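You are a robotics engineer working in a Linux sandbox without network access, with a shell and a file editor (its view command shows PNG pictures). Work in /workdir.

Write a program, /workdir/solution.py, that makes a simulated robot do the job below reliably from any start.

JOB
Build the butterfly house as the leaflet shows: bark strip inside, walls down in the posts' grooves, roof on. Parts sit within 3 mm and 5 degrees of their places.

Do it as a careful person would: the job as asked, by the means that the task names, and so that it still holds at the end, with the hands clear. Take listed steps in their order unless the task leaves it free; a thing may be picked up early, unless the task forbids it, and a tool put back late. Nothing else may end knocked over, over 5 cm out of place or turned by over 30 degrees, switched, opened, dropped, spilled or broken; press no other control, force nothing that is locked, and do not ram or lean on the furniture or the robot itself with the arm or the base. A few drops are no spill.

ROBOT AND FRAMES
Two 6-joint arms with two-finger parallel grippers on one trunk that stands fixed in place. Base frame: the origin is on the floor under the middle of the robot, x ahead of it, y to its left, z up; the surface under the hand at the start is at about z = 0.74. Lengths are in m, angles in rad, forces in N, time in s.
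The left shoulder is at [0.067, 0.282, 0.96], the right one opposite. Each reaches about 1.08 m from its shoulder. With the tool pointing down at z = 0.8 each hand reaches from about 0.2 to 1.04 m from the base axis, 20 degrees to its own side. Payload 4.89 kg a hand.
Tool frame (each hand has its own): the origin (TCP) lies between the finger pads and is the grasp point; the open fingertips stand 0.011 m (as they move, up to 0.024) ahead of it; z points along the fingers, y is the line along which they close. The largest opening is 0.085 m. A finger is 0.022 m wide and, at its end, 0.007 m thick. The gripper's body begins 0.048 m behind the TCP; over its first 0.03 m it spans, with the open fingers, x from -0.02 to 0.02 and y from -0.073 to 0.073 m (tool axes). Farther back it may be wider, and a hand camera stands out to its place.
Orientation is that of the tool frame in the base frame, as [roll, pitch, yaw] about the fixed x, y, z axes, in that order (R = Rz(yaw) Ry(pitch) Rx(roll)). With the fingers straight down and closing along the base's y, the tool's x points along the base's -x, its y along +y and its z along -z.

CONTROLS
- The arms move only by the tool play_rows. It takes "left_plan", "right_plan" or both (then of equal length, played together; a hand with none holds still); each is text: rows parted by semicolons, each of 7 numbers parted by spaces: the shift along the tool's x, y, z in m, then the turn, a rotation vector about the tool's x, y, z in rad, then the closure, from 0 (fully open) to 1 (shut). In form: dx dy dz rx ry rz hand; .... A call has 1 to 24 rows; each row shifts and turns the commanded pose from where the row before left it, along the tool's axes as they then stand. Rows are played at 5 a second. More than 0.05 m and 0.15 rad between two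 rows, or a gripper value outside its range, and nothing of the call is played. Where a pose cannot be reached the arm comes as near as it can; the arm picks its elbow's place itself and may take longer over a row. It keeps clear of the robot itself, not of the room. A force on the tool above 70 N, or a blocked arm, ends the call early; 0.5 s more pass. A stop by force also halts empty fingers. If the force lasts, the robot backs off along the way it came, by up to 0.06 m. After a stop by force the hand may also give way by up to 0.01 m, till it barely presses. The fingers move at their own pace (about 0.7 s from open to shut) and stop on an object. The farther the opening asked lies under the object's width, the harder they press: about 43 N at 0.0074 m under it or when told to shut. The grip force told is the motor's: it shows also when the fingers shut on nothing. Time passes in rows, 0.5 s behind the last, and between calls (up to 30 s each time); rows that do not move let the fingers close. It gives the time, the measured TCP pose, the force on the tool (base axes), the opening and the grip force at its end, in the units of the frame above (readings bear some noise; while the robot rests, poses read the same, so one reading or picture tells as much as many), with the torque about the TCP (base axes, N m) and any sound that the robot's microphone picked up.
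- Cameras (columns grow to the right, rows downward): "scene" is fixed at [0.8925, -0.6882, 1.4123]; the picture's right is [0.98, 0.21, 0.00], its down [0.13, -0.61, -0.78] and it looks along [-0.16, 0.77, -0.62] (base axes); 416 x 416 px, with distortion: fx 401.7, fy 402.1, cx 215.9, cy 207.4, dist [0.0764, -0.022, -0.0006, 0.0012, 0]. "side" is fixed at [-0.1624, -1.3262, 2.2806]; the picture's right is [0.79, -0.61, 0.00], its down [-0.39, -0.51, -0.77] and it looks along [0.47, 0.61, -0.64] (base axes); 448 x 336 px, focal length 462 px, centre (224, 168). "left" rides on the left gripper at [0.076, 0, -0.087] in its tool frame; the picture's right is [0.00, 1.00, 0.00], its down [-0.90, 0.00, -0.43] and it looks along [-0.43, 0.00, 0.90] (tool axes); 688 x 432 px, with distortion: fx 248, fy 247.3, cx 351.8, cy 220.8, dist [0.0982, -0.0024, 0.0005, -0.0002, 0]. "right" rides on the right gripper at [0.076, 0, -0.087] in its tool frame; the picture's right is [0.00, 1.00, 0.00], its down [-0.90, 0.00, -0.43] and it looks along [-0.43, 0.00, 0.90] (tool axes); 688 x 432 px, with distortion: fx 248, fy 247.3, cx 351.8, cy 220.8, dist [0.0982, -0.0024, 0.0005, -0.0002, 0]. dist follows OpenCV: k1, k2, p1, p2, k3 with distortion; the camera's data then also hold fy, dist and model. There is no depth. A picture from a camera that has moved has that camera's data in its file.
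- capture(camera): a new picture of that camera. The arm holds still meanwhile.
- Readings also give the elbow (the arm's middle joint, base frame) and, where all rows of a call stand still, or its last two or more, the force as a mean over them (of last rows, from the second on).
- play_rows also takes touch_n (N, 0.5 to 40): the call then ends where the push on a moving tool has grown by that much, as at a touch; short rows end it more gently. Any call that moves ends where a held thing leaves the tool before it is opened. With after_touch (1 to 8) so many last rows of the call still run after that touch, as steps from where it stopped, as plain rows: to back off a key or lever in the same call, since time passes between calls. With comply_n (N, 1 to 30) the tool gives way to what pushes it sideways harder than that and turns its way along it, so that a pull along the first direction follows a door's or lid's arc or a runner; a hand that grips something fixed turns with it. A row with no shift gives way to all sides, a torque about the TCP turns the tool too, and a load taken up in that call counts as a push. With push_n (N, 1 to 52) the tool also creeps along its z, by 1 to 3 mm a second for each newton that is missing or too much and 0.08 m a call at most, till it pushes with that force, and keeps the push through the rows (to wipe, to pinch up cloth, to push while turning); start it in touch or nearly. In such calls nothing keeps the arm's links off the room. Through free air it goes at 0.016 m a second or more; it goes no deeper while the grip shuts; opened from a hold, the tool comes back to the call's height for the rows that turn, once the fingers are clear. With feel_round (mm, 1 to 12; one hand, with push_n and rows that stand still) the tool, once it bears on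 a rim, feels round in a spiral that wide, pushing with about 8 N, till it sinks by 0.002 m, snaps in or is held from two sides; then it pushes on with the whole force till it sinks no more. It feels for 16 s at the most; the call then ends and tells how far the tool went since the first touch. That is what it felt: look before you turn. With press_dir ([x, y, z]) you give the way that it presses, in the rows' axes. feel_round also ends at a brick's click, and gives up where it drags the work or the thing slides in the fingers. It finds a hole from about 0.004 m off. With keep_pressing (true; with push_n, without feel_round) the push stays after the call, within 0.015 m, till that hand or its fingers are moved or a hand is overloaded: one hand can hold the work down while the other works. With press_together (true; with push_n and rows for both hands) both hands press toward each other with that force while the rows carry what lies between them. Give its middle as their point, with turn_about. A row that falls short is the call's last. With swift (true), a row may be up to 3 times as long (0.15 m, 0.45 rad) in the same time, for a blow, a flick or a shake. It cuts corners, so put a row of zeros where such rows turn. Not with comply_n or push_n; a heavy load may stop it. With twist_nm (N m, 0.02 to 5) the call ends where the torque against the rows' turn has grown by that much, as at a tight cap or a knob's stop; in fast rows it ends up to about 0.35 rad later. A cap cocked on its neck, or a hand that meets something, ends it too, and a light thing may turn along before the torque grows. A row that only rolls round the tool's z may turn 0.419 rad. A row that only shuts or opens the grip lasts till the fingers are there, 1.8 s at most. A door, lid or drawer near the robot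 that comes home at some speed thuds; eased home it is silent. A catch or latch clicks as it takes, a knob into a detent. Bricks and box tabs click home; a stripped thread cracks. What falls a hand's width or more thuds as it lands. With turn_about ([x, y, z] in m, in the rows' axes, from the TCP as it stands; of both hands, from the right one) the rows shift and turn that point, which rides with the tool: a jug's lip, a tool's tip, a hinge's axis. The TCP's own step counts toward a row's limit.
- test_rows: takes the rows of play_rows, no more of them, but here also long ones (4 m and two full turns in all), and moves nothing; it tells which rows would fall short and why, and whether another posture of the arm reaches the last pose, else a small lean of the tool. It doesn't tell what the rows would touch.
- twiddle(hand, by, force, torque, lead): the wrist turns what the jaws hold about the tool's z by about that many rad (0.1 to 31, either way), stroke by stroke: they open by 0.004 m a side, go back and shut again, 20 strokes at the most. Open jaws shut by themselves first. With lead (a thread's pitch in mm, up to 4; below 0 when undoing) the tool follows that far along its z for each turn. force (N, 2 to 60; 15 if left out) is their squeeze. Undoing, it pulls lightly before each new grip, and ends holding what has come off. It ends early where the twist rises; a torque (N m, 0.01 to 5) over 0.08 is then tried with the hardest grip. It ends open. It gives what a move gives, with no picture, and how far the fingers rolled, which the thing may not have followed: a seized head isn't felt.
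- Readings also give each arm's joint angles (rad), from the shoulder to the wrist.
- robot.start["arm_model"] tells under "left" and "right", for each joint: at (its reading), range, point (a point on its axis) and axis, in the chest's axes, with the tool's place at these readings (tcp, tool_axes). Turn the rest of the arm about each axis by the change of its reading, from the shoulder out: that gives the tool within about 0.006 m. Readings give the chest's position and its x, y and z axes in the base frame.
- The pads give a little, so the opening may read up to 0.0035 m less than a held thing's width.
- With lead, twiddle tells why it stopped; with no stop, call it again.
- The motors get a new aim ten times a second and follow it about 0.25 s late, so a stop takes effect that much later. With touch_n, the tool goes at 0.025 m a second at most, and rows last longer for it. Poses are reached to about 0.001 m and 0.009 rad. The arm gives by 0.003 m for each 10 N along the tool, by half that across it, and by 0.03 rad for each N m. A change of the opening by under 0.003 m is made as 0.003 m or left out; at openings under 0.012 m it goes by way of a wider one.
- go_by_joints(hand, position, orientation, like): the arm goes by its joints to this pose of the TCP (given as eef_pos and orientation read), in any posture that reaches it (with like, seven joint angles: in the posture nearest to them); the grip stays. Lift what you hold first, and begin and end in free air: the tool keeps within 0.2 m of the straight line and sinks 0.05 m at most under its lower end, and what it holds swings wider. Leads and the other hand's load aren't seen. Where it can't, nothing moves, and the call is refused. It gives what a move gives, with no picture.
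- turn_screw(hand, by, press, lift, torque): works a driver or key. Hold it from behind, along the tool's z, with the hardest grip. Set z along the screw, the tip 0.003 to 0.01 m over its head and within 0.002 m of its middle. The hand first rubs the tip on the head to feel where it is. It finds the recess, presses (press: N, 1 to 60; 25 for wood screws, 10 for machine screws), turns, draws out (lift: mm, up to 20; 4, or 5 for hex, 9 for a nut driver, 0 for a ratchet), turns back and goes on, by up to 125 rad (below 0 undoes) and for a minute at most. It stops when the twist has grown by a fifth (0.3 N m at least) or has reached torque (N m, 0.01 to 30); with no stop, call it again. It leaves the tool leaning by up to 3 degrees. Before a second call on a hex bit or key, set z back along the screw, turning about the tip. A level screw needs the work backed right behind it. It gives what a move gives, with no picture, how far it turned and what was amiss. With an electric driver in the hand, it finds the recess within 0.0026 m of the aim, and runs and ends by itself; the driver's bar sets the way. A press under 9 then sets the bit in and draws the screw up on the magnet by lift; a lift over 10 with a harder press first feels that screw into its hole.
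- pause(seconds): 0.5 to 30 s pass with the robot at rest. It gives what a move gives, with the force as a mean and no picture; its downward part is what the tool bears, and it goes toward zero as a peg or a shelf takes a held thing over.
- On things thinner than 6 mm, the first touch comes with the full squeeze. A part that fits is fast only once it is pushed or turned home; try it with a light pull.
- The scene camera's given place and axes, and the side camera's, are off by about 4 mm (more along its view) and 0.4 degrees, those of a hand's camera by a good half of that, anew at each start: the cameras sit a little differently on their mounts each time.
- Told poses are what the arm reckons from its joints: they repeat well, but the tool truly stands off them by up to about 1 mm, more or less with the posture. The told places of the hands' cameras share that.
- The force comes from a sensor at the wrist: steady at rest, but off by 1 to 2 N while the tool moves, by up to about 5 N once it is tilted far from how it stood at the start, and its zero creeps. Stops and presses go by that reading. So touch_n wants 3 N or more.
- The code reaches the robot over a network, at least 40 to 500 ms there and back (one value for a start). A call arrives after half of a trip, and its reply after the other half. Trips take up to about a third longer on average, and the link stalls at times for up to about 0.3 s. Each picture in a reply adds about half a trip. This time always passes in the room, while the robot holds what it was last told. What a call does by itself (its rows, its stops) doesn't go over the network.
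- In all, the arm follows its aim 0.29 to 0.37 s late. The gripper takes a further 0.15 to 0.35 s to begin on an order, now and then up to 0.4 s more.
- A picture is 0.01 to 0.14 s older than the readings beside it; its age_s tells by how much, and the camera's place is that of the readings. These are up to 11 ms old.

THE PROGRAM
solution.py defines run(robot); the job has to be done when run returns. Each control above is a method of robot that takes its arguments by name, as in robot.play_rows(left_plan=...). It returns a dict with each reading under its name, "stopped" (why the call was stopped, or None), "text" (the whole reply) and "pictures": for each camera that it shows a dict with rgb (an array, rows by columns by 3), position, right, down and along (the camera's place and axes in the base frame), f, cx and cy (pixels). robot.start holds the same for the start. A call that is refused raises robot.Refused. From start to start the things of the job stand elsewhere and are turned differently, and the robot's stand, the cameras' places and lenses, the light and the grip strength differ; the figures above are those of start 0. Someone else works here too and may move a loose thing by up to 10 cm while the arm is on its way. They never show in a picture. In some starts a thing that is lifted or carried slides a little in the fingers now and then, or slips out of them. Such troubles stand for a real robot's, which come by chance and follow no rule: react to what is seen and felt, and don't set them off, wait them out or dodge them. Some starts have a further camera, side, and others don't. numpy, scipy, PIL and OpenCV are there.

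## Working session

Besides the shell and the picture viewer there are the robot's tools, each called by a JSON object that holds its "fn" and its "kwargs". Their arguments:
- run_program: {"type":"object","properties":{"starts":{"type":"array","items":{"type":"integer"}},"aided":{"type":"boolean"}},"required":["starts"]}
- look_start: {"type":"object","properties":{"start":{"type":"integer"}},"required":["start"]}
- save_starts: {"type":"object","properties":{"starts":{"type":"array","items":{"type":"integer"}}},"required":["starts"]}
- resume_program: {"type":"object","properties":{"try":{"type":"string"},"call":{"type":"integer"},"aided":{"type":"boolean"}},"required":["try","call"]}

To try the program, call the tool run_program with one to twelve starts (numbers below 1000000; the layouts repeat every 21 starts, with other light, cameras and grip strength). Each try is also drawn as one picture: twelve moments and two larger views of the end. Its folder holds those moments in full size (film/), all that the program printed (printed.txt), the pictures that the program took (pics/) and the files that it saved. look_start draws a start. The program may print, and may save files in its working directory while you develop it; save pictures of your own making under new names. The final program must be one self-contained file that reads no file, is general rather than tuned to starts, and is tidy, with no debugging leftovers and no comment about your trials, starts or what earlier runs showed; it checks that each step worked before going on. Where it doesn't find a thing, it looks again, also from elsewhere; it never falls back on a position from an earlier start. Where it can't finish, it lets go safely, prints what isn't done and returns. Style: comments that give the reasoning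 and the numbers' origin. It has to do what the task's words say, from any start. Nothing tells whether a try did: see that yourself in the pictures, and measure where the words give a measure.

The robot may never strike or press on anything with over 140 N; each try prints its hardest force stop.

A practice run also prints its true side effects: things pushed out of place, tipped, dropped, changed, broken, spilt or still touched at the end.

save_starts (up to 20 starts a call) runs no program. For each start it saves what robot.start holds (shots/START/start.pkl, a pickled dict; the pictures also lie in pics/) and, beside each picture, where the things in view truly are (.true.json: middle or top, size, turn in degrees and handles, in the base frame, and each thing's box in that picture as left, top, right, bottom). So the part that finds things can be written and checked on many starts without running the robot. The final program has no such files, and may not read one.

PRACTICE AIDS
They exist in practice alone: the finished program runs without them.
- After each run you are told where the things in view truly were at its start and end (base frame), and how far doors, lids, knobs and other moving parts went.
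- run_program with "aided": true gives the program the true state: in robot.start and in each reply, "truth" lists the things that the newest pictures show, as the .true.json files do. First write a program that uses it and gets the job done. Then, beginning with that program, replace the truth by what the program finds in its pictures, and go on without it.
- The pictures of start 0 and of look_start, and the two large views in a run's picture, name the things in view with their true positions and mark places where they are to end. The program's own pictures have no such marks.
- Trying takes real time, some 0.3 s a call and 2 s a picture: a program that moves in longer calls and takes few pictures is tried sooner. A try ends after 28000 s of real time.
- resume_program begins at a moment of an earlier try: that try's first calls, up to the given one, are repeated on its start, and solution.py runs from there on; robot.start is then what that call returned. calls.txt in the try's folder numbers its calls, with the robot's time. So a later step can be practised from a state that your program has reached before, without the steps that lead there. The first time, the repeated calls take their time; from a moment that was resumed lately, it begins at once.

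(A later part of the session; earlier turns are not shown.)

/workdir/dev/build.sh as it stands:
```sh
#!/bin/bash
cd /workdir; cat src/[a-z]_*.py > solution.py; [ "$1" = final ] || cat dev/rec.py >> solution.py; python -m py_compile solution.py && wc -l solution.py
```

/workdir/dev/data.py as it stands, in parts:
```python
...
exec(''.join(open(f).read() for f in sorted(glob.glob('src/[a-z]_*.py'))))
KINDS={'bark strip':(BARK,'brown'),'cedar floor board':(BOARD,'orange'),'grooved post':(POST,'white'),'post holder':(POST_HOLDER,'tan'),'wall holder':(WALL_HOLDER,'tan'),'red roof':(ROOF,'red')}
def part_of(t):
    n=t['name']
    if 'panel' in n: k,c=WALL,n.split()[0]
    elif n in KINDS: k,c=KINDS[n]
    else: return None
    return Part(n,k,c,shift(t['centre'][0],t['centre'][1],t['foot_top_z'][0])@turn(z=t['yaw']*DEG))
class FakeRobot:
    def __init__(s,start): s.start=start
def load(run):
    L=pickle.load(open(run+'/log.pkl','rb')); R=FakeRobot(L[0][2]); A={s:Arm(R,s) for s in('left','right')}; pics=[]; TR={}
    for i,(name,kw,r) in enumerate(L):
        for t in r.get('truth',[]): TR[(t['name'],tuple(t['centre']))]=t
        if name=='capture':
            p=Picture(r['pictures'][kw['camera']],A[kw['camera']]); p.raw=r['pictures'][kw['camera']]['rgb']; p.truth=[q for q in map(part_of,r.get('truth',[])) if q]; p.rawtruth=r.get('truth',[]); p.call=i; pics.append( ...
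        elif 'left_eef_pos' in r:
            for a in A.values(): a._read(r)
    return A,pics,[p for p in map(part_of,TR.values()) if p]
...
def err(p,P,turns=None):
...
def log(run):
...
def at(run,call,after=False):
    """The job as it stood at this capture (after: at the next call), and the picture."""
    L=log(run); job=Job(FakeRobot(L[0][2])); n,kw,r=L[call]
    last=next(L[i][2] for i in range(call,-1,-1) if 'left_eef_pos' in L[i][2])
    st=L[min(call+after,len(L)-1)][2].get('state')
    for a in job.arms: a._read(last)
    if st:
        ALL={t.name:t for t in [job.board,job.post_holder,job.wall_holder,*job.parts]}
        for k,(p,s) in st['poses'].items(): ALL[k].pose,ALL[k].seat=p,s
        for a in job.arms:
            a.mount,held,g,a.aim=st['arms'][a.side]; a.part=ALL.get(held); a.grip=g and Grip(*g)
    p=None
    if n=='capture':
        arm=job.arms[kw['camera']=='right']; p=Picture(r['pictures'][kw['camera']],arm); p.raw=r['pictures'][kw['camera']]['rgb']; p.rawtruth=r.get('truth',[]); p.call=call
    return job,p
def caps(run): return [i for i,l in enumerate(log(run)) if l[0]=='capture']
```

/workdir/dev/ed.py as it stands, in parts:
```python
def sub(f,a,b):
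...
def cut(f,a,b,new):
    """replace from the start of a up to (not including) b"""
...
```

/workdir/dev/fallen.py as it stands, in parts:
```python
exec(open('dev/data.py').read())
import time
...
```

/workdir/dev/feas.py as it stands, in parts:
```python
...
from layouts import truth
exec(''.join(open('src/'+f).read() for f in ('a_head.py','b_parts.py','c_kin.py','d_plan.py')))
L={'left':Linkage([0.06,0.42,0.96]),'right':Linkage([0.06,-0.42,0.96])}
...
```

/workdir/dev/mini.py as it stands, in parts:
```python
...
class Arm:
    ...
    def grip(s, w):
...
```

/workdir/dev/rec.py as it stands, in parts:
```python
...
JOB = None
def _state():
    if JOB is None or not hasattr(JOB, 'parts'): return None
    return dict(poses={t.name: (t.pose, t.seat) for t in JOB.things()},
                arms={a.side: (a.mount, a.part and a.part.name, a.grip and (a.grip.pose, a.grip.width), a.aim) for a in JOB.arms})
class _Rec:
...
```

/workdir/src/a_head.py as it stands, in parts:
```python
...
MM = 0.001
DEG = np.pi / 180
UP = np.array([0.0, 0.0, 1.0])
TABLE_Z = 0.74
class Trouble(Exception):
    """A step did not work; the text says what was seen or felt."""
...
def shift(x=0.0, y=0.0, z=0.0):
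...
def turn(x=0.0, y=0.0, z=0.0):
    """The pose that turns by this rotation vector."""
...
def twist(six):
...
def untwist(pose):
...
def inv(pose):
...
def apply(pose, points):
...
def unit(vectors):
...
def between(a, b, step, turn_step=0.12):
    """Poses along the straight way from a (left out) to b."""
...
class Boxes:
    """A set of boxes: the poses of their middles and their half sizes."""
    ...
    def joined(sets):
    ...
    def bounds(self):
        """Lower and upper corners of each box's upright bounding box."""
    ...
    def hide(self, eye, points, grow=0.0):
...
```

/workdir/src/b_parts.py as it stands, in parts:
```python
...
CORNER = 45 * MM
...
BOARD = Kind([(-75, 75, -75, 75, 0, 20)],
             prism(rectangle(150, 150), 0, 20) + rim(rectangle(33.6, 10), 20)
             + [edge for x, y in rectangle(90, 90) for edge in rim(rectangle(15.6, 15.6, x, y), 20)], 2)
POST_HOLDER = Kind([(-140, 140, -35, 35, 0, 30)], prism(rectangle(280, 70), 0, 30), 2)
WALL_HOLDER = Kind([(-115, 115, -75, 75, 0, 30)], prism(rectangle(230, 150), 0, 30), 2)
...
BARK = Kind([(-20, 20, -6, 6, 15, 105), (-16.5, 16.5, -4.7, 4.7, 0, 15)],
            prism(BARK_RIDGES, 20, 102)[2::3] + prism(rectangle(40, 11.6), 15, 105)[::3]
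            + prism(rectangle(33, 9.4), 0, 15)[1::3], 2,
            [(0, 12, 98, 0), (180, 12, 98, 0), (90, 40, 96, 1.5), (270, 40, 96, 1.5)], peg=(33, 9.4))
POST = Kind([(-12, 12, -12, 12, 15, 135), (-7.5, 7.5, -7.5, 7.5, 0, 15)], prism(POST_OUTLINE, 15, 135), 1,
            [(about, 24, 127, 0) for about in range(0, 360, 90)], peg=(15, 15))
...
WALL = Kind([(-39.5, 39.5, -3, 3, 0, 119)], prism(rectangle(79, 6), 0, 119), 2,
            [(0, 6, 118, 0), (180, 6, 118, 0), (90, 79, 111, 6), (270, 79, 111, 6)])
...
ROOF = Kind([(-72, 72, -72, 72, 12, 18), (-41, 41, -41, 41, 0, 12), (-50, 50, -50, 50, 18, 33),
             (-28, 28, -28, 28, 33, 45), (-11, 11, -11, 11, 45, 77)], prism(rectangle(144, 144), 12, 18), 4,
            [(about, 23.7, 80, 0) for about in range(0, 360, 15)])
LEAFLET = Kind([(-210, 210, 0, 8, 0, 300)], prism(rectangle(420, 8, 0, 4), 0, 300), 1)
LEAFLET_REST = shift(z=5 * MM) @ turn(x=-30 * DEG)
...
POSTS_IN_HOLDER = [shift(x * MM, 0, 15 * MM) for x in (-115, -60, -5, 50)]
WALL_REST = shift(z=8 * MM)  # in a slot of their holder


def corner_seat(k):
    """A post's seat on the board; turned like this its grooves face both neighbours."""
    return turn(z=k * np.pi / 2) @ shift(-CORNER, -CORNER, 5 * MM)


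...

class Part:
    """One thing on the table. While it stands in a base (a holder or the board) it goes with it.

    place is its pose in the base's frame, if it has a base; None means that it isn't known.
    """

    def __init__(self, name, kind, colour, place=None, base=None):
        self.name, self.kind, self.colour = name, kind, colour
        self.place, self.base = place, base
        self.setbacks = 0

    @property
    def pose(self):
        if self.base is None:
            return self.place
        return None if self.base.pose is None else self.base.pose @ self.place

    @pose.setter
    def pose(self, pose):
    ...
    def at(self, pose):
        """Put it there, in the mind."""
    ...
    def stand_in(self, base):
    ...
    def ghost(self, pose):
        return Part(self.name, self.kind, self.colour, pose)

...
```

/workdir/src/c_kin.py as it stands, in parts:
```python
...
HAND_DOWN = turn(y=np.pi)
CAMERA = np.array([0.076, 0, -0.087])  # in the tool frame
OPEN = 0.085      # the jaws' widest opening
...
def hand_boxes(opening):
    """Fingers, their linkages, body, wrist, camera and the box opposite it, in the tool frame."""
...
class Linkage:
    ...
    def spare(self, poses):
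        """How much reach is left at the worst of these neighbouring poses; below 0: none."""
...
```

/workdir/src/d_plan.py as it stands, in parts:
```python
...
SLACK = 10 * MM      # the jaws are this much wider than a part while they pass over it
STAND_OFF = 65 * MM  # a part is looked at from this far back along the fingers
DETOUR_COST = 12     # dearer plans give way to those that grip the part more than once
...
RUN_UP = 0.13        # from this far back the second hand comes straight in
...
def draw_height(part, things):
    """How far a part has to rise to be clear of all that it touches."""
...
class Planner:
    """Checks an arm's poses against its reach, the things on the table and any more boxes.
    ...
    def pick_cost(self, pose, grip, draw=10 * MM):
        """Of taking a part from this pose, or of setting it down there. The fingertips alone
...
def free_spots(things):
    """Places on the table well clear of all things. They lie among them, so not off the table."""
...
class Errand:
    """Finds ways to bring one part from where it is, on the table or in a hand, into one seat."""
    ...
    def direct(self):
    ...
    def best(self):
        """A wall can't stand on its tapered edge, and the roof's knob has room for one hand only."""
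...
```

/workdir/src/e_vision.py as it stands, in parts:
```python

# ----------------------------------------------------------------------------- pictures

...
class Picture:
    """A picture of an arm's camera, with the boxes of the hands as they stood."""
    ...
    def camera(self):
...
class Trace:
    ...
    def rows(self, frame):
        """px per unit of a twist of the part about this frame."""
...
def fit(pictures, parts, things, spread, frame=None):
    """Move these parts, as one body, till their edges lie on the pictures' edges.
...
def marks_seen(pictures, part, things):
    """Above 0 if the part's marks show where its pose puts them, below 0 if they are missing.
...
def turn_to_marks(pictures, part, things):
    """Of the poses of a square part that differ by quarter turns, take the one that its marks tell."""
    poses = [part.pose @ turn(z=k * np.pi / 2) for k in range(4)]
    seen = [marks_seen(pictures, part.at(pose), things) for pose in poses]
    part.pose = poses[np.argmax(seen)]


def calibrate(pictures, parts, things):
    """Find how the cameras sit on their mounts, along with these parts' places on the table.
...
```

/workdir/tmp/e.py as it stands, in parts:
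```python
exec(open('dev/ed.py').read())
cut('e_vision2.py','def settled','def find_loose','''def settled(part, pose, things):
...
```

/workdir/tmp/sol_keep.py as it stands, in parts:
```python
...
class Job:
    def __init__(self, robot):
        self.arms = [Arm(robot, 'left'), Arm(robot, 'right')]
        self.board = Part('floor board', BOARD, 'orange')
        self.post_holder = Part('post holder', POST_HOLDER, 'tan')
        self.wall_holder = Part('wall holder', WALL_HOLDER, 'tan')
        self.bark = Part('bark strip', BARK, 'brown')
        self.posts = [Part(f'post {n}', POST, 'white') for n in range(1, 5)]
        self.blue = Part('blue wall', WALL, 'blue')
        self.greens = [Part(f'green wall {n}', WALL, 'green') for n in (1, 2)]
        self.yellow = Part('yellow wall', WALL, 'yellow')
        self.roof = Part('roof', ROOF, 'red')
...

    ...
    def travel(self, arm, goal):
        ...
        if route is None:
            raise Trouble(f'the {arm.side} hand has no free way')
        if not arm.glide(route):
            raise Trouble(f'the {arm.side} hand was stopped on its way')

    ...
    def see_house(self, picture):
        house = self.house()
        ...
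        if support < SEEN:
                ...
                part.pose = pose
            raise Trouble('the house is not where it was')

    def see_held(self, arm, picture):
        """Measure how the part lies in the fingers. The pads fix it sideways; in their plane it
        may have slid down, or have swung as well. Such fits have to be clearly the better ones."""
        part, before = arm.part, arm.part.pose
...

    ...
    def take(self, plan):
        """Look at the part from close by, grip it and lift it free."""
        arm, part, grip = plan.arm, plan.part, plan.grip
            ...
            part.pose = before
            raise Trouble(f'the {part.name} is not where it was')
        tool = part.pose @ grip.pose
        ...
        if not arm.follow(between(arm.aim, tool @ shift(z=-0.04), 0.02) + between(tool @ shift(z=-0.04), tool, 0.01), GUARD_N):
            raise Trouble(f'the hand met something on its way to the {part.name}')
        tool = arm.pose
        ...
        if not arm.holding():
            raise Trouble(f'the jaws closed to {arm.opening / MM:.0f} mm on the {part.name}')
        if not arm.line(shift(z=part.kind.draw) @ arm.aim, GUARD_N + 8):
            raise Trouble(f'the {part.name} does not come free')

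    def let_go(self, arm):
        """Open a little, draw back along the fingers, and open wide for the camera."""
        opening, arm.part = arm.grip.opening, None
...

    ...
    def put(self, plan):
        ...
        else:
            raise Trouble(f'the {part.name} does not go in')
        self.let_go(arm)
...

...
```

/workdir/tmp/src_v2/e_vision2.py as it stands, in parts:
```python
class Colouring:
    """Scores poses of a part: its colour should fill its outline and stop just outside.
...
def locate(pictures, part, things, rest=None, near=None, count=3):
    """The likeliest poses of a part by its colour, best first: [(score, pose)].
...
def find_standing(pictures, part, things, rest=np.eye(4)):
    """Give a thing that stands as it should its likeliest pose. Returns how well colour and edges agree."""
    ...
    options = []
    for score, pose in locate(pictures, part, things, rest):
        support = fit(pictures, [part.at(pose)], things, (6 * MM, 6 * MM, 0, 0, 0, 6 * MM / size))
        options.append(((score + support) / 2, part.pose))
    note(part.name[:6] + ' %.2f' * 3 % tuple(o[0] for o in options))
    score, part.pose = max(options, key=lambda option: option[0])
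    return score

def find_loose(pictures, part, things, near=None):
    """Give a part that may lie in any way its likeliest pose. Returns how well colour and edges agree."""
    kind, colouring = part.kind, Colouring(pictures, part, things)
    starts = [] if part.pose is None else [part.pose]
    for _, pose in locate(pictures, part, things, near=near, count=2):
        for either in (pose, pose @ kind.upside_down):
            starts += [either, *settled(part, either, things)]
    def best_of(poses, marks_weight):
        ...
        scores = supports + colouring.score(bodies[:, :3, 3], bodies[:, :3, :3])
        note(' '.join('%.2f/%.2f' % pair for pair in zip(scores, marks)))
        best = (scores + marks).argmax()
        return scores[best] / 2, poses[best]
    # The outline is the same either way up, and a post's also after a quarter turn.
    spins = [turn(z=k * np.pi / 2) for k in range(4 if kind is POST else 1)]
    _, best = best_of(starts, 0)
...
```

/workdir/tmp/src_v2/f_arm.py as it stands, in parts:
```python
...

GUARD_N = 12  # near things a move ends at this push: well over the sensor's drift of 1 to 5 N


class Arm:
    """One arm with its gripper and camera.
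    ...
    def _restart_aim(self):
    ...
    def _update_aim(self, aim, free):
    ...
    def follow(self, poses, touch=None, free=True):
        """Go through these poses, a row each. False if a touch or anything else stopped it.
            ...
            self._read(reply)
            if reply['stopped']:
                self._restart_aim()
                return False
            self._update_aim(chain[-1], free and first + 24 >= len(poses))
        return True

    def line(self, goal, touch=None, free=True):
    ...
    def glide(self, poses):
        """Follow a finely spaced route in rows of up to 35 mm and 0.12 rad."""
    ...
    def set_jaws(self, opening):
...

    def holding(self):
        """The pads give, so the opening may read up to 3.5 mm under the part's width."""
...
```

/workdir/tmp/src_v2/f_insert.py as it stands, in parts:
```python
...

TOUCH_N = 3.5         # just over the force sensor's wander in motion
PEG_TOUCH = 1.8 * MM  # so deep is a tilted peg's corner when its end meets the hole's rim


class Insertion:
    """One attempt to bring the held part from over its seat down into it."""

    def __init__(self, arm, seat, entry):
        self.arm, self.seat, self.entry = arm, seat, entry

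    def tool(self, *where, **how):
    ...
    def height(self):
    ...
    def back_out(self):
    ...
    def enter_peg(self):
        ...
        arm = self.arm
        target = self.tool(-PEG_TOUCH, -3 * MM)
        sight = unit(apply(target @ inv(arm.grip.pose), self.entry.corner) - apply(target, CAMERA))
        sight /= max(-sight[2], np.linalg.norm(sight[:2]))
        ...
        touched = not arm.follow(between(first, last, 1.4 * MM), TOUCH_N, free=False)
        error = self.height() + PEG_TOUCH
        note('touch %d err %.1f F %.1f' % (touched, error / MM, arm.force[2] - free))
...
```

```bash
cd /workdir; python - <<'EOF'
exec(open('dev/ed.py').read())
import os
v=open('src/e_vision.py').read().rstrip('\n')+'\n\n\n'+open('src/e_vision2.py').read().lstrip('\n').rstrip('\n')+'\n\n'
open('src/e_vision.py','w').write(v); os.remove('src/e_vision2.py')
sub('e_vision.py','''    for score, pose in locate(pictures, part, things, rest):
        support = fit(pictures, [part.at(pose)], things, (6 * MM, 6 * MM, 0, 0, 0, 6 * MM / size))
''','''    spins = range(0, 180, 30) if part.kind is BARK else [0]  # colour tells little of so slim a thing's turn
    for (score, pose), spin in itertools.product(locate(pictures, part, things, rest), spins):
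        spread = (6 * MM, 6 * MM, 0, 0, 0, 6 * MM / size)
        support = fit(pictures, [part.at(pose @ turn(z=spin * DEG))], things, spread)
''')
sub('e_vision.py',"""    note(part.name[:6] + ' %.2f' * 3 % tuple(o[0] for o in options))
""","""    note(part.name[:6] + ' %.2f' % max(o[0] for o in options))
""")
sub('e_vision.py','''def find_loose(pictures, part, things, near=None):
    """Give a part that may lie in any way its likeliest pose. Returns how well colour and edges agree."""
    kind, colouring = part.kind, Colouring(pictures, part, things)
    starts = [] if part.pose is None else [part.pose]
    for _, pose in locate(pictures, part, things, near=near, count=2):
''','''def find_loose(pictures, part, things):
    """Better the rough pose of a part that may lie in any way. Returns how well colour and edges agree."""
    kind, colouring, starts = part.kind, Colouring(pictures, part, things), [part.pose]
    for _, pose in locate(pictures, part, things, near=part.middle(), count=2):
''')
sub('e_vision.py',"        note(' '.join('%.2f/%.2f' % pair for pair in zip(scores, marks)))\n","        if marks_weight: note(' '.join('%.2f/%.2f' % pair for pair in zip(scores, marks)))\n")
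sub('e_vision.py','''    poses = [part.pose @ turn(z=k * np.pi / 2) for k in range(4)]''','''    poses = [part.pose @ spin for spin in QUARTER_TURNS]''')
sub('e_vision.py','''    spins = [turn(z=k * np.pi / 2) for k in range(4 if kind is POST else 1)]''','''    spins = QUARTER_TURNS[:4 if kind is POST else 1]''')
sub('b_parts.py','''def corner_seat(k):''','''QUARTER_TURNS = [turn(z=k * np.pi / 2) for k in range(4)]
def corner_seat(k):''')
cut('b_parts.py','QUARTER_TURNS = [','class Part:','''QUARTER_TURNS = [turn(z=k * np.pi / 2) for k in range(4)]
# Seats in the board's frame. Turned like this, a post's grooves face both its neighbours.
BARK_SEATS = [shift(z=5 * MM)]
POST_SEATS = [spin @ shift(-CORNER, -CORNER, 5 * MM) for spin in QUARTER_TURNS]
ALONG_SLOT = [spin @ shift(0, -CORNER, 20 * MM) for spin in QUARTER_TURNS[0::2]]
ACROSS_SLOT = [spin @ shift(0, -CORNER, 20 * MM) for spin in QUARTER_TURNS[1::2]]
ROOF_SEATS = [shift(z=128 * MM)]  # the eaves lie on the posts, 140 over the table


''')
sub('b_parts.py','''  # in a slot of their holder


QUARTER''','''  # in a slot of their holder
QUARTER''')
sub('b_parts.py','''    place is its pose in the base's frame, if it has a base; None means that it isn't known.
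    """

    def __init__(self, name, kind, colour, place=None, base=None):
        self.name, self.kind, self.colour = name, kind, colour
        self.place, self.base = place, base
        self.setbacks = 0
''','''    place is its pose, taken in the frame of its base if it has one; None if it isn't known.
    """

    def __init__(self, name, kind, colour, seats=(), place=None, base=None):
        self.name, self.kind, self.colour, self.seats = name, kind, colour, seats
        self.place, self.base = place, base
        self.taken_from, self.setbacks = None, 0
''')
sub('b_parts.py','return Part(self.name, self.kind, self.colour, pose)','return Part(self.name, self.kind, self.colour, place=pose)')
# --- arm
sub('f_arm.py','''            if reply['stopped']:
                self._restart_aim()
                return False
            self._update_aim(chain[-1], free and first + 24 >= len(poses))
        return True
''','''            ends_free = free and first + 24 >= len(poses)
            fell_short = ends_free and np.linalg.norm(self.pose[:3, 3] - chain[-1][:3, 3]) > 6 * MM
            if reply['stopped'] or fell_short:
                self._restart_aim()
            else:
                self._update_aim(chain[-1], ends_free)
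            if self.part and self.opening < self.grip.width - PAD_GIVE:
                part, self.part = self.part.at(None), None
                raise Trouble(f'the {part.name} slipped out of the {self.side} hand')
            if reply['stopped']:
                return False
        return True
''')
sub('f_arm.py','''GUARD_N = 12  # near things a move ends at this push: well over the sensor's drift of 1 to 5 N
''','''GUARD_N = 12         # near things a move ends at this push: well over the sensor's drift of 1 to 5 N
PAD_GIVE = 4 * MM    # the opening may read up to 3.5 mm under a held part's width
''')
cut('f_arm.py','    def holding(self):',None,'''    def weight(self):
        """The downward force on the tool, as a mean over some still rows."""
        self.follow([self.aim] * 2, free=False)
        return -self.force[2]

    def hand(self):
        return hand_boxes(self.opening).at(self.pose)

    def boxes(self):
        """The arm from its elbow on, with what it holds."""
        return Boxes.joined([self.hand(), self.linkage.boxes(self.pose)] + ([self.part.boxes()] if self.part else []))

''')
EOF
cat > src/g_job.py <<'EOF'

# ----------------------------------------------------------------------------- the job

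# Shares of a thing's edges (and, in a search, of its colour) that have to be found. A part gives
# over 0.5 from close by and over 0.6 in a search, a wrong place 0.42 at the most. The big things
# are unmistakable; they show less, being half hidden or seen before the cameras are calibrated.
SEEN, FOUND, BIG_SEEN = 0.42, 0.52, 0.33
ON_TABLE = (3 * MM, 3 * MM, 0.7 * MM, 0, 0, 3 * DEG)  # in z it is the arm's own error
ANYHOW = (2 * MM,) * 3 + (2 * DEG,) * 3
# Poses of the left hand (x, y, z, turn, slant), mirrored for the right one. In the survey, the
# three turns at one place are what tells the camera's seat on its mount.
SURVEY = np.array([(0.72, 0.45, 1.10, 0, 12), (0.75, 0.08, 1.10, 0, 12),
                   (0.80, 0.22, 1.02, 100, 0), (0.80, 0.22, 1.02, -10, 0), (0.80, 0.22, 1.02, -120, 0)])
ELSEWHERE = np.array([(0, 0, 0, 0, 0), (0.07, 0.1, 0, 25, 5), (-0.1, -0.08, 0, -25, 5)])
PARKED, WAITING = (0.45, 0.55, 1.08, 17, 0), (0.75, 0.45, 1.08, 17, 10)  # a full hand waits over the table
MOST_SETBACKS = 6  # for one part


def station(arm, x, y, z, about, slant):
    side = np.sign(arm.linkage.shoulder[1])
    return shift(x, y * side, z) @ turn(z=about * side * DEG) @ turn(y=-slant * DEG) @ HAND_DOWN


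def in_place(part, pose):
    """Whether a part is at this pose or an equal one, with a margin to the 3 mm and 5 degrees allowed."""
    distance = np.linalg.norm(part.middle() - part.ghost(pose).middle())
    angle = min(np.linalg.norm(untwist(inv(pose @ spin) @ part.pose)[3:]) for spin in part.kind.turns)
    return distance < 2.7 * MM and angle < 4 * DEG


class Job:
    def __init__(self, robot):
        self.robot, self.arms = robot, [Arm(robot, 'left'), Arm(robot, 'right')]
        self.board = Part('floor board', BOARD, 'orange')
        self.post_holder = Part('post holder', POST_HOLDER, 'tan')
        self.wall_holder = Part('wall holder', WALL_HOLDER, 'tan')
        self.leaflet = Part('leaflet', LEAFLET, 'white')
        self.bark = Part('bark strip', BARK, 'brown', BARK_SEATS)
        self.posts = [Part(f'post {n}', POST, 'white', POST_SEATS, place, self.post_holder)
                      for n, place in enumerate(POSTS_IN_HOLDER, 1)]
        blue, yellow = (Part(f'{colour} wall', WALL, colour, ALONG_SLOT) for colour in ('blue', 'yellow'))
        greens = [Part(f'green wall {n}', WALL, 'green', ACROSS_SLOT) for n in (1, 2)]
        self.walls = [blue, *greens, yellow]
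        self.roof = Part('roof', ROOF, 'red', ROOF_SEATS)
        self.steps = [[self.bark], self.posts, [blue], greens, [yellow], [self.roof]]
        self.parts = sum(self.steps, [])
        self.tours, self.calibrated = 0, False

    def things(self, *without):
        everything = [self.board, self.post_holder, self.wall_holder, self.leaflet, *self.parts]
        return [thing for thing in everything if thing.pose is not None and thing not in without]

    def with_load(self, base):
        return [base] + [part for part in self.parts if part.base is base]

    def unseated(self):
        return [part for part in self.parts if part.base is not self.board]

    def free_seats(self, part):
        taken = [other.place[:3, 3] for other in self.parts if other.base is self.board]
        return [seat for seat in part.seats if not any(np.allclose(seat[:3, 3], place) for place in taken)]

    def other(self, arm):
        return self.arms[arm is self.arms[0]]

    # -- moving about

    def route(self, arm, goal):
        held = [each.part for each in self.arms]
        load = arm.part.kind.solids.at(inv(arm.grip.pose)) if arm.part else None
        planner = Planner(arm.linkage, self.things(*held), self.other(arm).boxes())
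        return planner.route(arm.aim, goal, arm.opening, load) if arm.linkage.spare(goal) > -5 * MM else None

    def travel(self, arm, goal):
        route = self.route(arm, goal)
        if route is None:
            raise Trouble(f'the {arm.side} hand has no free way')
        if not arm.glide(route):
            raise Trouble(f'the {arm.side} hand was stopped on its way')

    def park(self, arm):
        goal = station(arm, *(WAITING if arm.part else PARKED))
        if np.linalg.norm(arm.pose[:3, 3] - goal[:3, 3]) > 0.02:
            self.travel(arm, goal)

    # -- looking

    def look(self, arm):
        shot = self.robot.capture(camera=arm.side)['pictures'][arm.side]
        return Picture(shot, arm, Boxes.joined([each.hand() for each in self.arms]))

    def tour(self, views):
        """A picture from each of these (arm, pose) that there is a way to."""
        pictures = []
        for arm, pose in sorted(views, key=lambda view: view[0].side):
            self.park(self.other(arm))
            if self.route(arm, pose) is not None:
                self.travel(arm, pose)
                pictures.append(self.look(arm))
        if len(pictures) < 2:
            raise Trouble('there is no way to a view')
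        return pictures

    def confirm(self, pictures, parts, spread, least=SEEN, frame=None):
        """Refine the pose of a part and its load. False, and no change, if too little of it shows there."""
        before = parts[0].pose
        support = fit(pictures, parts, self.things(), spread, frame)
        note(parts[0].name[:7], support, before, parts[0].pose)
        if support < least:
            parts[0].pose = before
        return support >= least

    def find_base(self, pictures, base):
        """Find the board or a holder, unless it still is where it was. What stands in it tells which way round it is."""
        group = self.with_load(base)
        if base.pose is not None and self.confirm(pictures, group, ON_TABLE, FOUND):
            return
        found = base.ghost(None)
        if find_standing(pictures, found, self.things(*group)) < BIG_SEEN:
            raise Trouble(f'the {base.name} is not to be seen')
        options = []
        for spin in QUARTER_TURNS if base is self.board else base.kind.turns:
            base.pose = found.pose @ spin
            support = fit(pictures, group, self.things(), (1 * MM, 1 * MM, 0, 0, 0, 1 * DEG))
            options.append((support + 0.05 * marks_seen(pictures, base, self.things()), base.pose))
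        note(' '.join('%.2f' % o[0] for o in options))
        base.pose = max(options, key=lambda option: option[0])[1]

    def first_survey(self, pictures):
        """Find the parts as they are laid out, and calibrate the cameras on them."""
        for part in (self.roof, self.bark, *self.walls):
            part.pose = None
        if find_standing(pictures, self.roof, self.things()) < BIG_SEEN:
            self.roof.pose = None
        for base in (self.board, self.wall_holder, self.post_holder):
            self.find_base(pictures, base)
        calibrate(pictures, self.things(*self.posts), self.things())
        for part in (self.bark, *self.walls):
            if find_standing(pictures, part, self.things(), WALL_REST if part.kind is WALL else np.eye(4)) < FOUND:
                part.pose = None
            elif part.kind is WALL:
                part.stand_in(self.wall_holder)
        calibrate(pictures, self.things(*self.posts), self.things())
        for square in (self.board, *self.posts):
            turn_to_marks(pictures, square, self.things())
        self.calibrated = True

    def survey(self):
        """Look over the table, each time from somewhat elsewhere, and find what isn't where it was."""
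        stations = SURVEY + ELSEWHERE[self.tours % len(ELSEWHERE)]
        self.tours += 1
        free = [arm for arm in self.arms if not arm.part]
        note('\nsurvey')
        pictures = self.tour([(arm, station(arm, *place)) for arm in free for place in stations])
        if len(free) < 2:  # a part is waiting in the other hand, and only its seat is in doubt
            self.find_base(pictures, self.board)
            return
        if self.calibrated:
            for base in (self.board, self.wall_holder, self.post_holder):
                self.find_base(pictures, base)
        else:
            self.first_survey(pictures)
        # The leaflet is only an obstacle, and one that most ways don't come near.
        if self.leaflet.pose is None and find_standing(pictures, self.leaflet, self.things(), LEAFLET_REST) < 0.4:
            self.leaflet.pose = None
        for part in self.unseated():
            if part.pose is not None and fit(pictures, [part.ghost(part.pose)], self.things(part), ANYHOW) < SEEN:
                note('missing ' + part.name)
                part.pose = None
        for part in self.unseated():
            if part.pose is None:
                self.find_stray(pictures, part)

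    def look_around(self, part):
        """Four close pictures of a part, from well apart, that show as much of it as may be."""
        others = Boxes.joined([thing.boxes() for thing in self.things(part)])
        views = [(arm, pose) for arm in self.arms for pose in Planner(arm.linkage, self.things()).views(part.middle())]
        if not views:
            return []
        eyes = np.array([apply(pose, CAMERA) for _, pose in views])
        points = apply(part.pose, part.kind.points[::5])
        worth = [np.mean(~others.hide(eye, points)) for eye in eyes] / np.linalg.norm(eyes - part.middle(), axis=1)
        chosen = []
        for _ in range(4):
            chosen.append(views[worth.argmax()])
            worth *= np.minimum(1, np.linalg.norm(eyes - eyes[worth.argmax()], axis=1) / 0.25)
        return self.tour(chosen)

    def find_stray(self, pictures, part):
        """Find a part that fell or was moved. It may also have dropped back, or into a seat."""
        seats = self.free_seats(part)
        guesses = [self.board.pose @ seat for seat in seats] + ([] if part.taken_from is None else [part.taken_from])
        guesses = [pose for pose in guesses if fit(pictures, [part.ghost(pose)], self.things(), ON_TABLE) > FOUND]
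        note('\nstray %s guesses %d' % (part.name, len(guesses)))
        for pose in guesses + [pose for _, pose in locate(pictures, part, self.things(), count=2)]:
            middle = part.at(pose).middle()
            nearest = sorted(pictures, key=lambda picture: np.linalg.norm(picture.told[:3, 3] - middle))[:3]
            score = find_loose(self.look_around(part) + nearest, part, self.things())
            note('loose %.2f at %s up %s' % (score, np.round(part.middle(), 3), np.round(part.pose[:3, 2], 2)))
            if score > FOUND:
                for seat in seats:
                    if in_place(part, self.board.pose @ seat):
                        part.base, part.place = self.board, seat
                return
        part.pose = None
        raise Trouble(f'the {part.name} is not to be seen')

    def see_house(self, picture):
        if not self.confirm([picture], self.with_load(self.board), ON_TABLE, BIG_SEEN):
            raise Trouble('the house is not where it was')

    def see_held(self, arm, pictures):
        """Measure how the part lies in the fingers. The pads fix it sideways; in their plane it
        may have slid down, or have swung as well. Such fits have to be clearly the better ones."""
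        part, before = arm.part, arm.part.pose
        swivel = (3 if part.kind is ROOF else 0.5) * DEG  # a round knob can turn between the pads
        sideways = arm.pose[:3, 1]
        down = unit(sideways[2] * sideways - UP)
        frame = shift(*arm.pose[:3, 3])
        frame[:3, :3] = np.column_stack([np.cross(sideways, down), sideways, down])
        results = []
        for slide, across, along, swing, handicap in (
                (0, 0.7, 0.7, 0.5, 0), *((slide, 1, 3, 1.5, 0.03) for slide in (4, 9, 14, 19)),
                (0, 4, 4, 4, 0.08), (8, 4, 4, 4, 0.08)):
            part.pose = shift(*slide * MM * down) @ before
            spread = (across * MM, 0.7 * MM, along * MM, 0.4 * DEG, swing * DEG, swivel)
            results.append((fit(pictures, [part], self.things(), spread, frame) - handicap, part.pose))
        support, part.pose = max(results, key=lambda result: result[0])
        note('held', support, frame, part.pose @ inv(before) @ frame)
        if support < SEEN:
            part.pose = before
        arm.grip.pose = inv(part.pose) @ arm.pose

    # -- taking and letting go

    def grasp(self, arm, part, grip):
        """From the stand-off, go in and shut the jaws on the part. Gives the weight felt just before."""
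        tool = part.pose @ grip.pose
        near = tool @ shift(z=-0.03)
        arm.set_jaws(grip.opening)
        arm.follow(between(arm.aim, near, 0.02) + between(near, tool, 0.005), GUARD_N)
        if np.linalg.norm(arm.pose[:3, 3] - tool[:3, 3]) > 3 * MM:
            raise Trouble(f'the hand met something on its way to the {part.name}')
        weight, tool = arm.weight(), arm.pose
        arm.set_jaws(0)
        if not -PAD_GIVE < arm.opening - grip.width < 2.5 * MM:
            raise Trouble(f'the jaws closed to {arm.opening / MM:.0f} mm on the {part.name}')
        # The pads centre and square the part; only in their own plane it stays as it stood.
        grip.pose = grip.pose @ twist(untwist(inv(part.pose @ grip.pose) @ tool) * [1, 0, 1, 0, 1, 0])
        part.stand_in(None)
        arm.part, arm.grip = part, grip
        return weight

    def take(self, part, plan):
        """Look at the part from close by, grip it and lift it free."""
        arm, base = plan.arm, part.base
        self.park(self.other(arm))
        self.travel(arm, part.pose @ plan.grip.pose @ shift(z=-STAND_OFF))
        picture = self.look(arm)
        if base is self.post_holder:  # one white post shows too faintly to be sure of its lean and turn
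            seen = self.confirm([picture], self.with_load(base), ON_TABLE)
        else:
            spread = (3 * MM, 3 * MM, 0.5 * MM, 0.3 * DEG, 0.3 * DEG, 3 * DEG)
            seen = self.confirm([picture], [part], spread, frame=shift(*part.middle()))
        if not seen:
            raise Trouble(f'the {part.name} is not where it was')
        part.taken_from, draw = part.pose, draw_height(part, self.things())
        weight, start = self.grasp(arm, part, plan.grip), arm.aim
        # Posts and walls weigh under 0.5 N; a holder that jams and comes along adds 2 N or more.
        if not arm.line(shift(z=draw) @ start, GUARD_N + 8) or base and arm.weight() - weight > 1.8:
            arm.line(start, GUARD_N, free=False)
            self.let_go(arm)
            raise Trouble(f'the {part.name} does not come free')
        note('w %.1f' % (-arm.force[2] - weight))

    def let_go(self, arm):
        """Open a little, draw back along the fingers, and open wide for the camera."""
        arm.part = None
        arm.set_jaws(min(max(arm.opening + SLACK + 2 * MM, arm.order) if arm.order == 0 else arm.order, OPEN))
        arm.line(arm.aim @ shift(z=-STAND_OFF), GUARD_N + 8 if arm.opening < 0.005 else None)
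        arm.set_jaws(OPEN)

    def hand_over(self, part, plan):
        """Pass the part to the other hand. False if it has slid so far that the plan is void."""
        giver, taker, planned = plan.arm, plan.then.arm, plan.grip.pose
        self.park(taker)
        self.travel(giver, plan.spot @ giver.grip.pose)
        pictures = [self.look(giver)]
        self.see_held(giver, pictures)
        if np.linalg.norm((inv(planned) @ giver.grip.pose)[:3, 3]) > 5 * MM:
            return False
        tool = part.pose @ plan.then.grip.pose
        self.travel(taker, tool @ shift(z=-RUN_UP))
        if not taker.line(tool @ shift(z=-STAND_OFF)):
            raise Trouble(f'the {taker.side} hand was stopped on its way')
        # The two arms reckon their places up to a millimetre apart, so the taker goes by its own view.
        if not self.confirm([self.look(taker)], [part], (1.5 * MM,) * 3 + (1 * DEG,) * 3, frame=shift(*part.middle())):
            raise Trouble(f'the {part.name} does not show in the {giver.side} hand')
        giver.grip.pose = inv(part.pose) @ giver.pose
        self.grasp(taker, part, plan.then.grip)
        self.let_go(giver)
        giver.line(giver.aim @ shift(z=STAND_OFF - RUN_UP))
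        return True

    def set_down(self, arm, spot):
        """Bring the held part to this pose on the table, till it touches, and let go."""
        part = arm.part
        self.park(self.other(arm))
        self.travel(arm, shift(z=0.03) @ spot @ arm.grip.pose)
        self.see_held(arm, [self.look(arm)])
        arm.line(shift(z=0.01) @ spot @ arm.grip.pose, GUARD_N)
        arm.follow(between(arm.aim, shift(z=-0.015) @ arm.aim, 1.5 * MM), TOUCH_N, free=False)
        self.let_go(arm)
        part.pose = shift(*part.pose[:2, 3] - spot[:2, 3]) @ spot
        if not self.confirm([self.look(arm)], [part], ON_TABLE):
            raise Trouble(f'the {part.name} does not stand where it was put')

    # -- putting in

    def put(self, part, plan):
        arm, entry = plan.arm, plan.entry
        self.park(self.other(arm))
        self.travel(arm, self.board.pose @ plan.seat @ entry.pose(entry.hover) @ arm.grip.pose)
        for attempt in range(4):
            picture = self.look(arm)
            self.see_held(arm, [picture])
            self.see_house(picture)
            insertion = Insertion(arm, self.board.pose @ plan.seat, entry, attempt)
            if insertion.run():
                break
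            note('again')
            insertion.back_out()
        else:
            raise Trouble(f'the {part.name} does not go in')
        self.let_go(arm)
        picture = self.look(arm)
        part.pose = self.board.pose @ plan.seat
        self.see_house(picture)
        part.pose = seat = self.board.pose @ plan.seat
        spread = (0.7 * MM, 0.7 * MM, 4 * MM, 0.7 * DEG, 0.7 * DEG, 1.5 * DEG)
        if not (self.confirm([picture], [part], spread) and in_place(part, seat)):
            part.pose = None
            raise Trouble(f'the {part.name} does not seem to be home')
        part.base, part.place = self.board, plan.seat

    # -- the whole

    def choose(self):
        """The next part, and a plan for it such that the others of its sort find seats in reach too."""
        waiting = self.unseated()
        now = [arm.part for arm in self.arms if arm.part] or [
            part for part in waiting if any(part in step and waiting[0] in step for step in self.steps)]
        parts = now + [part for part in waiting if part.seats is now[0].seats and part not in now]
        seats = self.free_seats(now[0])

        def errand(i, k, crowded=False):
            ghosts = [parts[i].ghost(self.board.pose @ seat) for n, seat in enumerate(seats) if n != k and crowded]
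            held = [arm.part for arm in self.arms]
            return Errand(self.arms, parts[i], seats[k], self.board, self.things(*held) + ghosts)

        pairs = list(itertools.product(range(len(parts)), range(len(seats))))
        first = {(i, k): min(errand(i, k).direct().cost, DETOUR_COST) for i, k in pairs if i < len(now)}
        later = {(i, k): min(errand(i, k, True).direct().cost, DETOUR_COST) for i, k in pairs if len(parts) > 1}
        ranking = sorted((first[i, order[i]] + sum(later[j, n] for j, n in enumerate(order) if j != i), i, order[i])
                         for order in itertools.permutations(range(len(seats))) for i in range(len(now)))
        for i, k in dict.fromkeys(rank[1:] for rank in ranking):
            plan = errand(i, k).best()
            if np.isfinite(plan.cost):
                return parts[i], plan
        raise Trouble(f'no grip on the {now[0].name} is in reach')

    def carry_out(self, part, plan):
        p = plan
        while p:
            note(f'\n{part.name} {p.arm.side} cost {p.cost:.1f} w {p.grip.width / MM:.0f} z {np.round(p.grip.pose[:3, 2], 2)} '
                 + ('passed' if p.then else 'staged' if p.seat is None else f'{p.entry.side}'))
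            p = p.then
        if plan.arm.part is not part:
            self.take(part, plan)
        while plan.then:
            if not self.hand_over(part, plan):
                return
            plan = plan.then
        if plan.seat is None:
            self.set_down(plan.arm, plan.spot)
        else:
            self.put(part, plan)

    def free_hands(self):
        """Draw back the hands that hold nothing from whatever they were at."""
        for arm in self.arms:
            if not arm.part and arm.order < OPEN:
                self.let_go(arm)

    def build(self):
        """After any trouble the table is surveyed anew, and the work goes on from what is seen."""
        in_doubt = True
        while self.unseated():
            part = self.unseated()[0]
            try:
                if in_doubt:
                    self.free_hands()
                    self.survey()
                    in_doubt = False
                else:
                    part, plan = self.choose()
                    self.carry_out(part, plan)
            except (Trouble, self.robot.Refused) as trouble:
                print(f'Setback: {trouble}.')
                note(f'\nTROUBLE {trouble}')
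                part.setbacks, in_doubt = part.setbacks + 1, True
                if part.setbacks > MOST_SETBACKS:
                    return

    def finish(self):
        """Lay down what is still in a hand, and take both hands away."""
        self.free_hands()
        for arm in self.arms:
            if arm.part:
                part = arm.part
                level = shift(*-part.middle() * [1, 1, 0]) @ part.pose
                level = shift(z=TABLE_Z - part.kind.solids.at(level).bounds()[0][:, 2].min()) @ level
                spots = [shift(x, y) @ level for x, y in free_spots(self.things(part))]
                planner = Planner(arm.linkage, self.things(part))
                self.set_down(arm, min(spots, key=lambda spot: planner.pick_cost(spot, arm.grip)))
        for arm in self.arms:
            self.park(arm)


def note(text, support=None, a=None, b=None):
    more = '' if support is None else ' %.2f' % support
    if a is not None:
        more += ' [' + ' '.join('%.1f' % v for v in untwist(inv(a) @ b) / ([MM] * 3 + [DEG] * 3)) + ']'
    NOTE(text + more)


def NOTE(text):
    print(text, end='; ')


def run(robot):
    job = Job(robot)
    job.build()
    try:
        job.finish()
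    except (Trouble, robot.Refused) as trouble:
        print(f'While clearing the hands: {trouble}.')
    left = ', '.join(part.name for part in job.unseated())
    print(f'Not done, still to go in: {left}.' if left else 'The butterfly house is built.')
EOF
python - <<'EOF'
exec(open('dev/ed.py').read())
sub('g_job.py','''        arm.set_jaws(min(max(arm.opening + SLACK + 2 * MM, arm.order) if arm.order == 0 else arm.order, OPEN))
        arm.line(arm.aim @ shift(z=-STAND_OFF), GUARD_N + 8 if arm.opening < 0.005 else None)
''','''        arm.set_jaws(arm.order or min(arm.opening + SLACK + 1 * MM, OPEN))
        arm.line(arm.aim @ shift(z=-STAND_OFF))
''')
sub('f_insert.py','''    def __init__(self, arm, seat, entry):
        self.arm, self.seat, self.entry = arm, seat, entry
''','''    def __init__(self, arm, seat, entry, attempt):
        self.arm, self.entry = arm, entry
        # The bark's slot leaves a degree of play; later attempts cover a turn misjudged by more.
        self.seat = seat @ turn(z=(0, 0, 0.7, -0.7)[attempt] * DEG)
''')
sub('f_insert.py','''TOUCH_N = 3.5         # just over the force sensor's wander in motion
PEG_TOUCH = 1.8 * MM  # so deep is a tilted peg's corner when its end meets the hole's rim
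''','''TOUCH_N = 3.5  # just over the force sensor's wander in motion
''')
sub('f_insert.py','''        target = self.tool(-PEG_TOUCH, -3 * MM)
''','''        # Held 3 mm inward, the peg's end meets the far rim when its corner is this deep.
        dip = ((self.entry.size - 2.4 * MM) * np.sin(self.entry.tilt)).min()
        target = self.tool(-dip, -3 * MM)
''')
sub('f_insert.py','self.height() + PEG_TOUCH','self.height() + dip')
# dev helpers
sub('dev/rec.py',"return dict(poses={t.name: (t.pose, t.seat) for t in JOB.things()},","return dict(v=2, poses={t.name: (t.place, t.base and t.base.name) for t in [JOB.board, JOB.post_holder, JOB.wall_holder, JOB.leaflet, *JOB.parts]},")
sub('dev/rec.py',"(a.grip.pose, a.grip.width)","(a.grip.pose, a.grip.width, 0, a.grip.on_top)")
sub('dev/data.py',"return Part(n,k,c,shift(","return Part(n,k,c,place=shift(")
sub('dev/data.py',"A[kw['camera']]); p.raw","A[kw['camera']],Boxes.joined([a.hand() for a in A.values()])); p.raw")
sub('dev/data.py',"p=Picture(r['pictures'][kw['camera']],arm); p.raw","p=Picture(r['pictures'][kw['camera']],arm,Boxes.joined([a.hand() for a in job.arms])); p.tool=arm.pose; p.raw")
sub('dev/data.py',"""job.wall_holder,*job.parts]}
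        for k,(p,s) in st['poses'].items(): ALL[k].pose,ALL[k].seat=p,s
""","""job.wall_holder,job.leaflet,*job.parts]}
        if 'v' in st:
            for k,(p,b) in st['poses'].items(): ALL[k].place,ALL[k].base=p,ALL.get(b)
        else:
            for t in ALL.values(): t.pose=None
            for k,(p,s) in st['poses'].items():
                if s is None: ALL[k].pose=p
                else: ALL[k].base,ALL[k].place=job.board,s
        job.calibrated=True
""")
sub('dev/data.py',"    def __init__(s,start): s.start=start","    Refused=KeyError\n    def __init__(s,start): s.start=start")
EOF
dev/build.sh
cat > tmp/t1.py <<'EOF'
import sys,time
exec(open('dev/data.py').read())
runs=sorted(glob.glob('runs/022_*'))[int(sys.argv[1])::2][:3]
for r in runs:
    r=r[5:]; C=caps(r)[:10]; L=log(r); job=Job(FakeRobot(L[0][2])); P=[at(r,i)[1] for i in C]
    for p in P: p.arm=job.arms[p.arm.side=='right']
    T=[q for q in map(part_of,{(t['name'],tuple(t['centre'])):t for p in P for t in p.rawtruth}.values()) if q]
    job.tour=lambda v:P
    t=time.time(); job.survey(); print('\n',r,time.time()-t, np.abs([err(p,T,4 if p.kind is BOARD and 0 else None) for p in job.things(job.leaflet)]).max(0))
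    t=time.time(); part,plan=job.choose(); print(part.name,plan.cost,time.time()-t)
EOF
dev/par.sh tmp/t1.py
```

```text
1838 solution.py

survey; roof 0.56; floor  0.57; 0.48 0.33 0.48 0.34; wall h 0.44; 0.33 0.33; post h 0.48; 0.41 0.26; bark s 0.62; blue w 0.74; green  0.76; green  0.72; yellow 0.72; leafle 0.47; 
 022_start0 30.736757516860962 [0.9  0.59 1.11]
bark strip 2.0913747687138193 0.048975467681884766

survey; roof 0.73; floor  0.63; 0.59 0.48 0.59 0.47; wall h 0.48; 0.42 0.42; post h 0.52; 0.50 0.32; bark s 0.75; blue w 0.73; green  0.77; green  0.74; yellow 0.74; leafle 0.60; 
 022_start11 29.022056818008423 [1.21 1.59 0.29]
bark strip 2.2982362838716024 0.038916587829589844

survey; roof 0.63; floor  0.53; 0.36 0.48 0.35 0.48; wall h 0.46; 0.46 0.46; post h 0.47; 0.34 0.24; bark s 0.73; blue w 0.71; green  0.75; green  0.70; yellow 0.67; leafle 0.55; 
 022_start13 29.360310554504395 [0.78 0.71 1.71]
bark strip 0.0 0.021998167037963867

survey; roof 0.64; floor  0.61; 0.54 0.40 0.53 0.40; wall h 0.45; 0.34 0.34; post h 0.49; 0.40 0.30; bark s 0.73; blue w 0.70; green  0.75; green  0.74; yellow 0.72; leafle 0.53; 
 022_start10 30.60970449447632 [0.82 1.21 1.46]
bark strip 0.0 0.019573211669921875

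survey; roof 0.63; floor  0.57; 0.38 0.48 0.39 0.48; wall h 0.47; 0.36 0.36; post h 0.47; 0.35 0.23; bark s 0.73; blue w 0.72; green  0.74; green  0.73; yellow 0.75; leafle 0.52; 
 022_start12 29.541913986206055 [0.54 0.95 0.62]
bark strip 3.367817252771416 0.04716801643371582

survey; roof 0.75; floor  0.60; 0.54 0.44 0.55 0.44; wall h 0.46; 0.37 0.37; post h 0.56; 0.49 0.28; bark s 0.68; blue w 0.74; green  0.79; green  0.76; yellow 0.73; leafle 0.52; 
 022_start14 29.56057333946228 [1.13 1.35 0.67]
bark strip 0.0 0.014026880264282227
```

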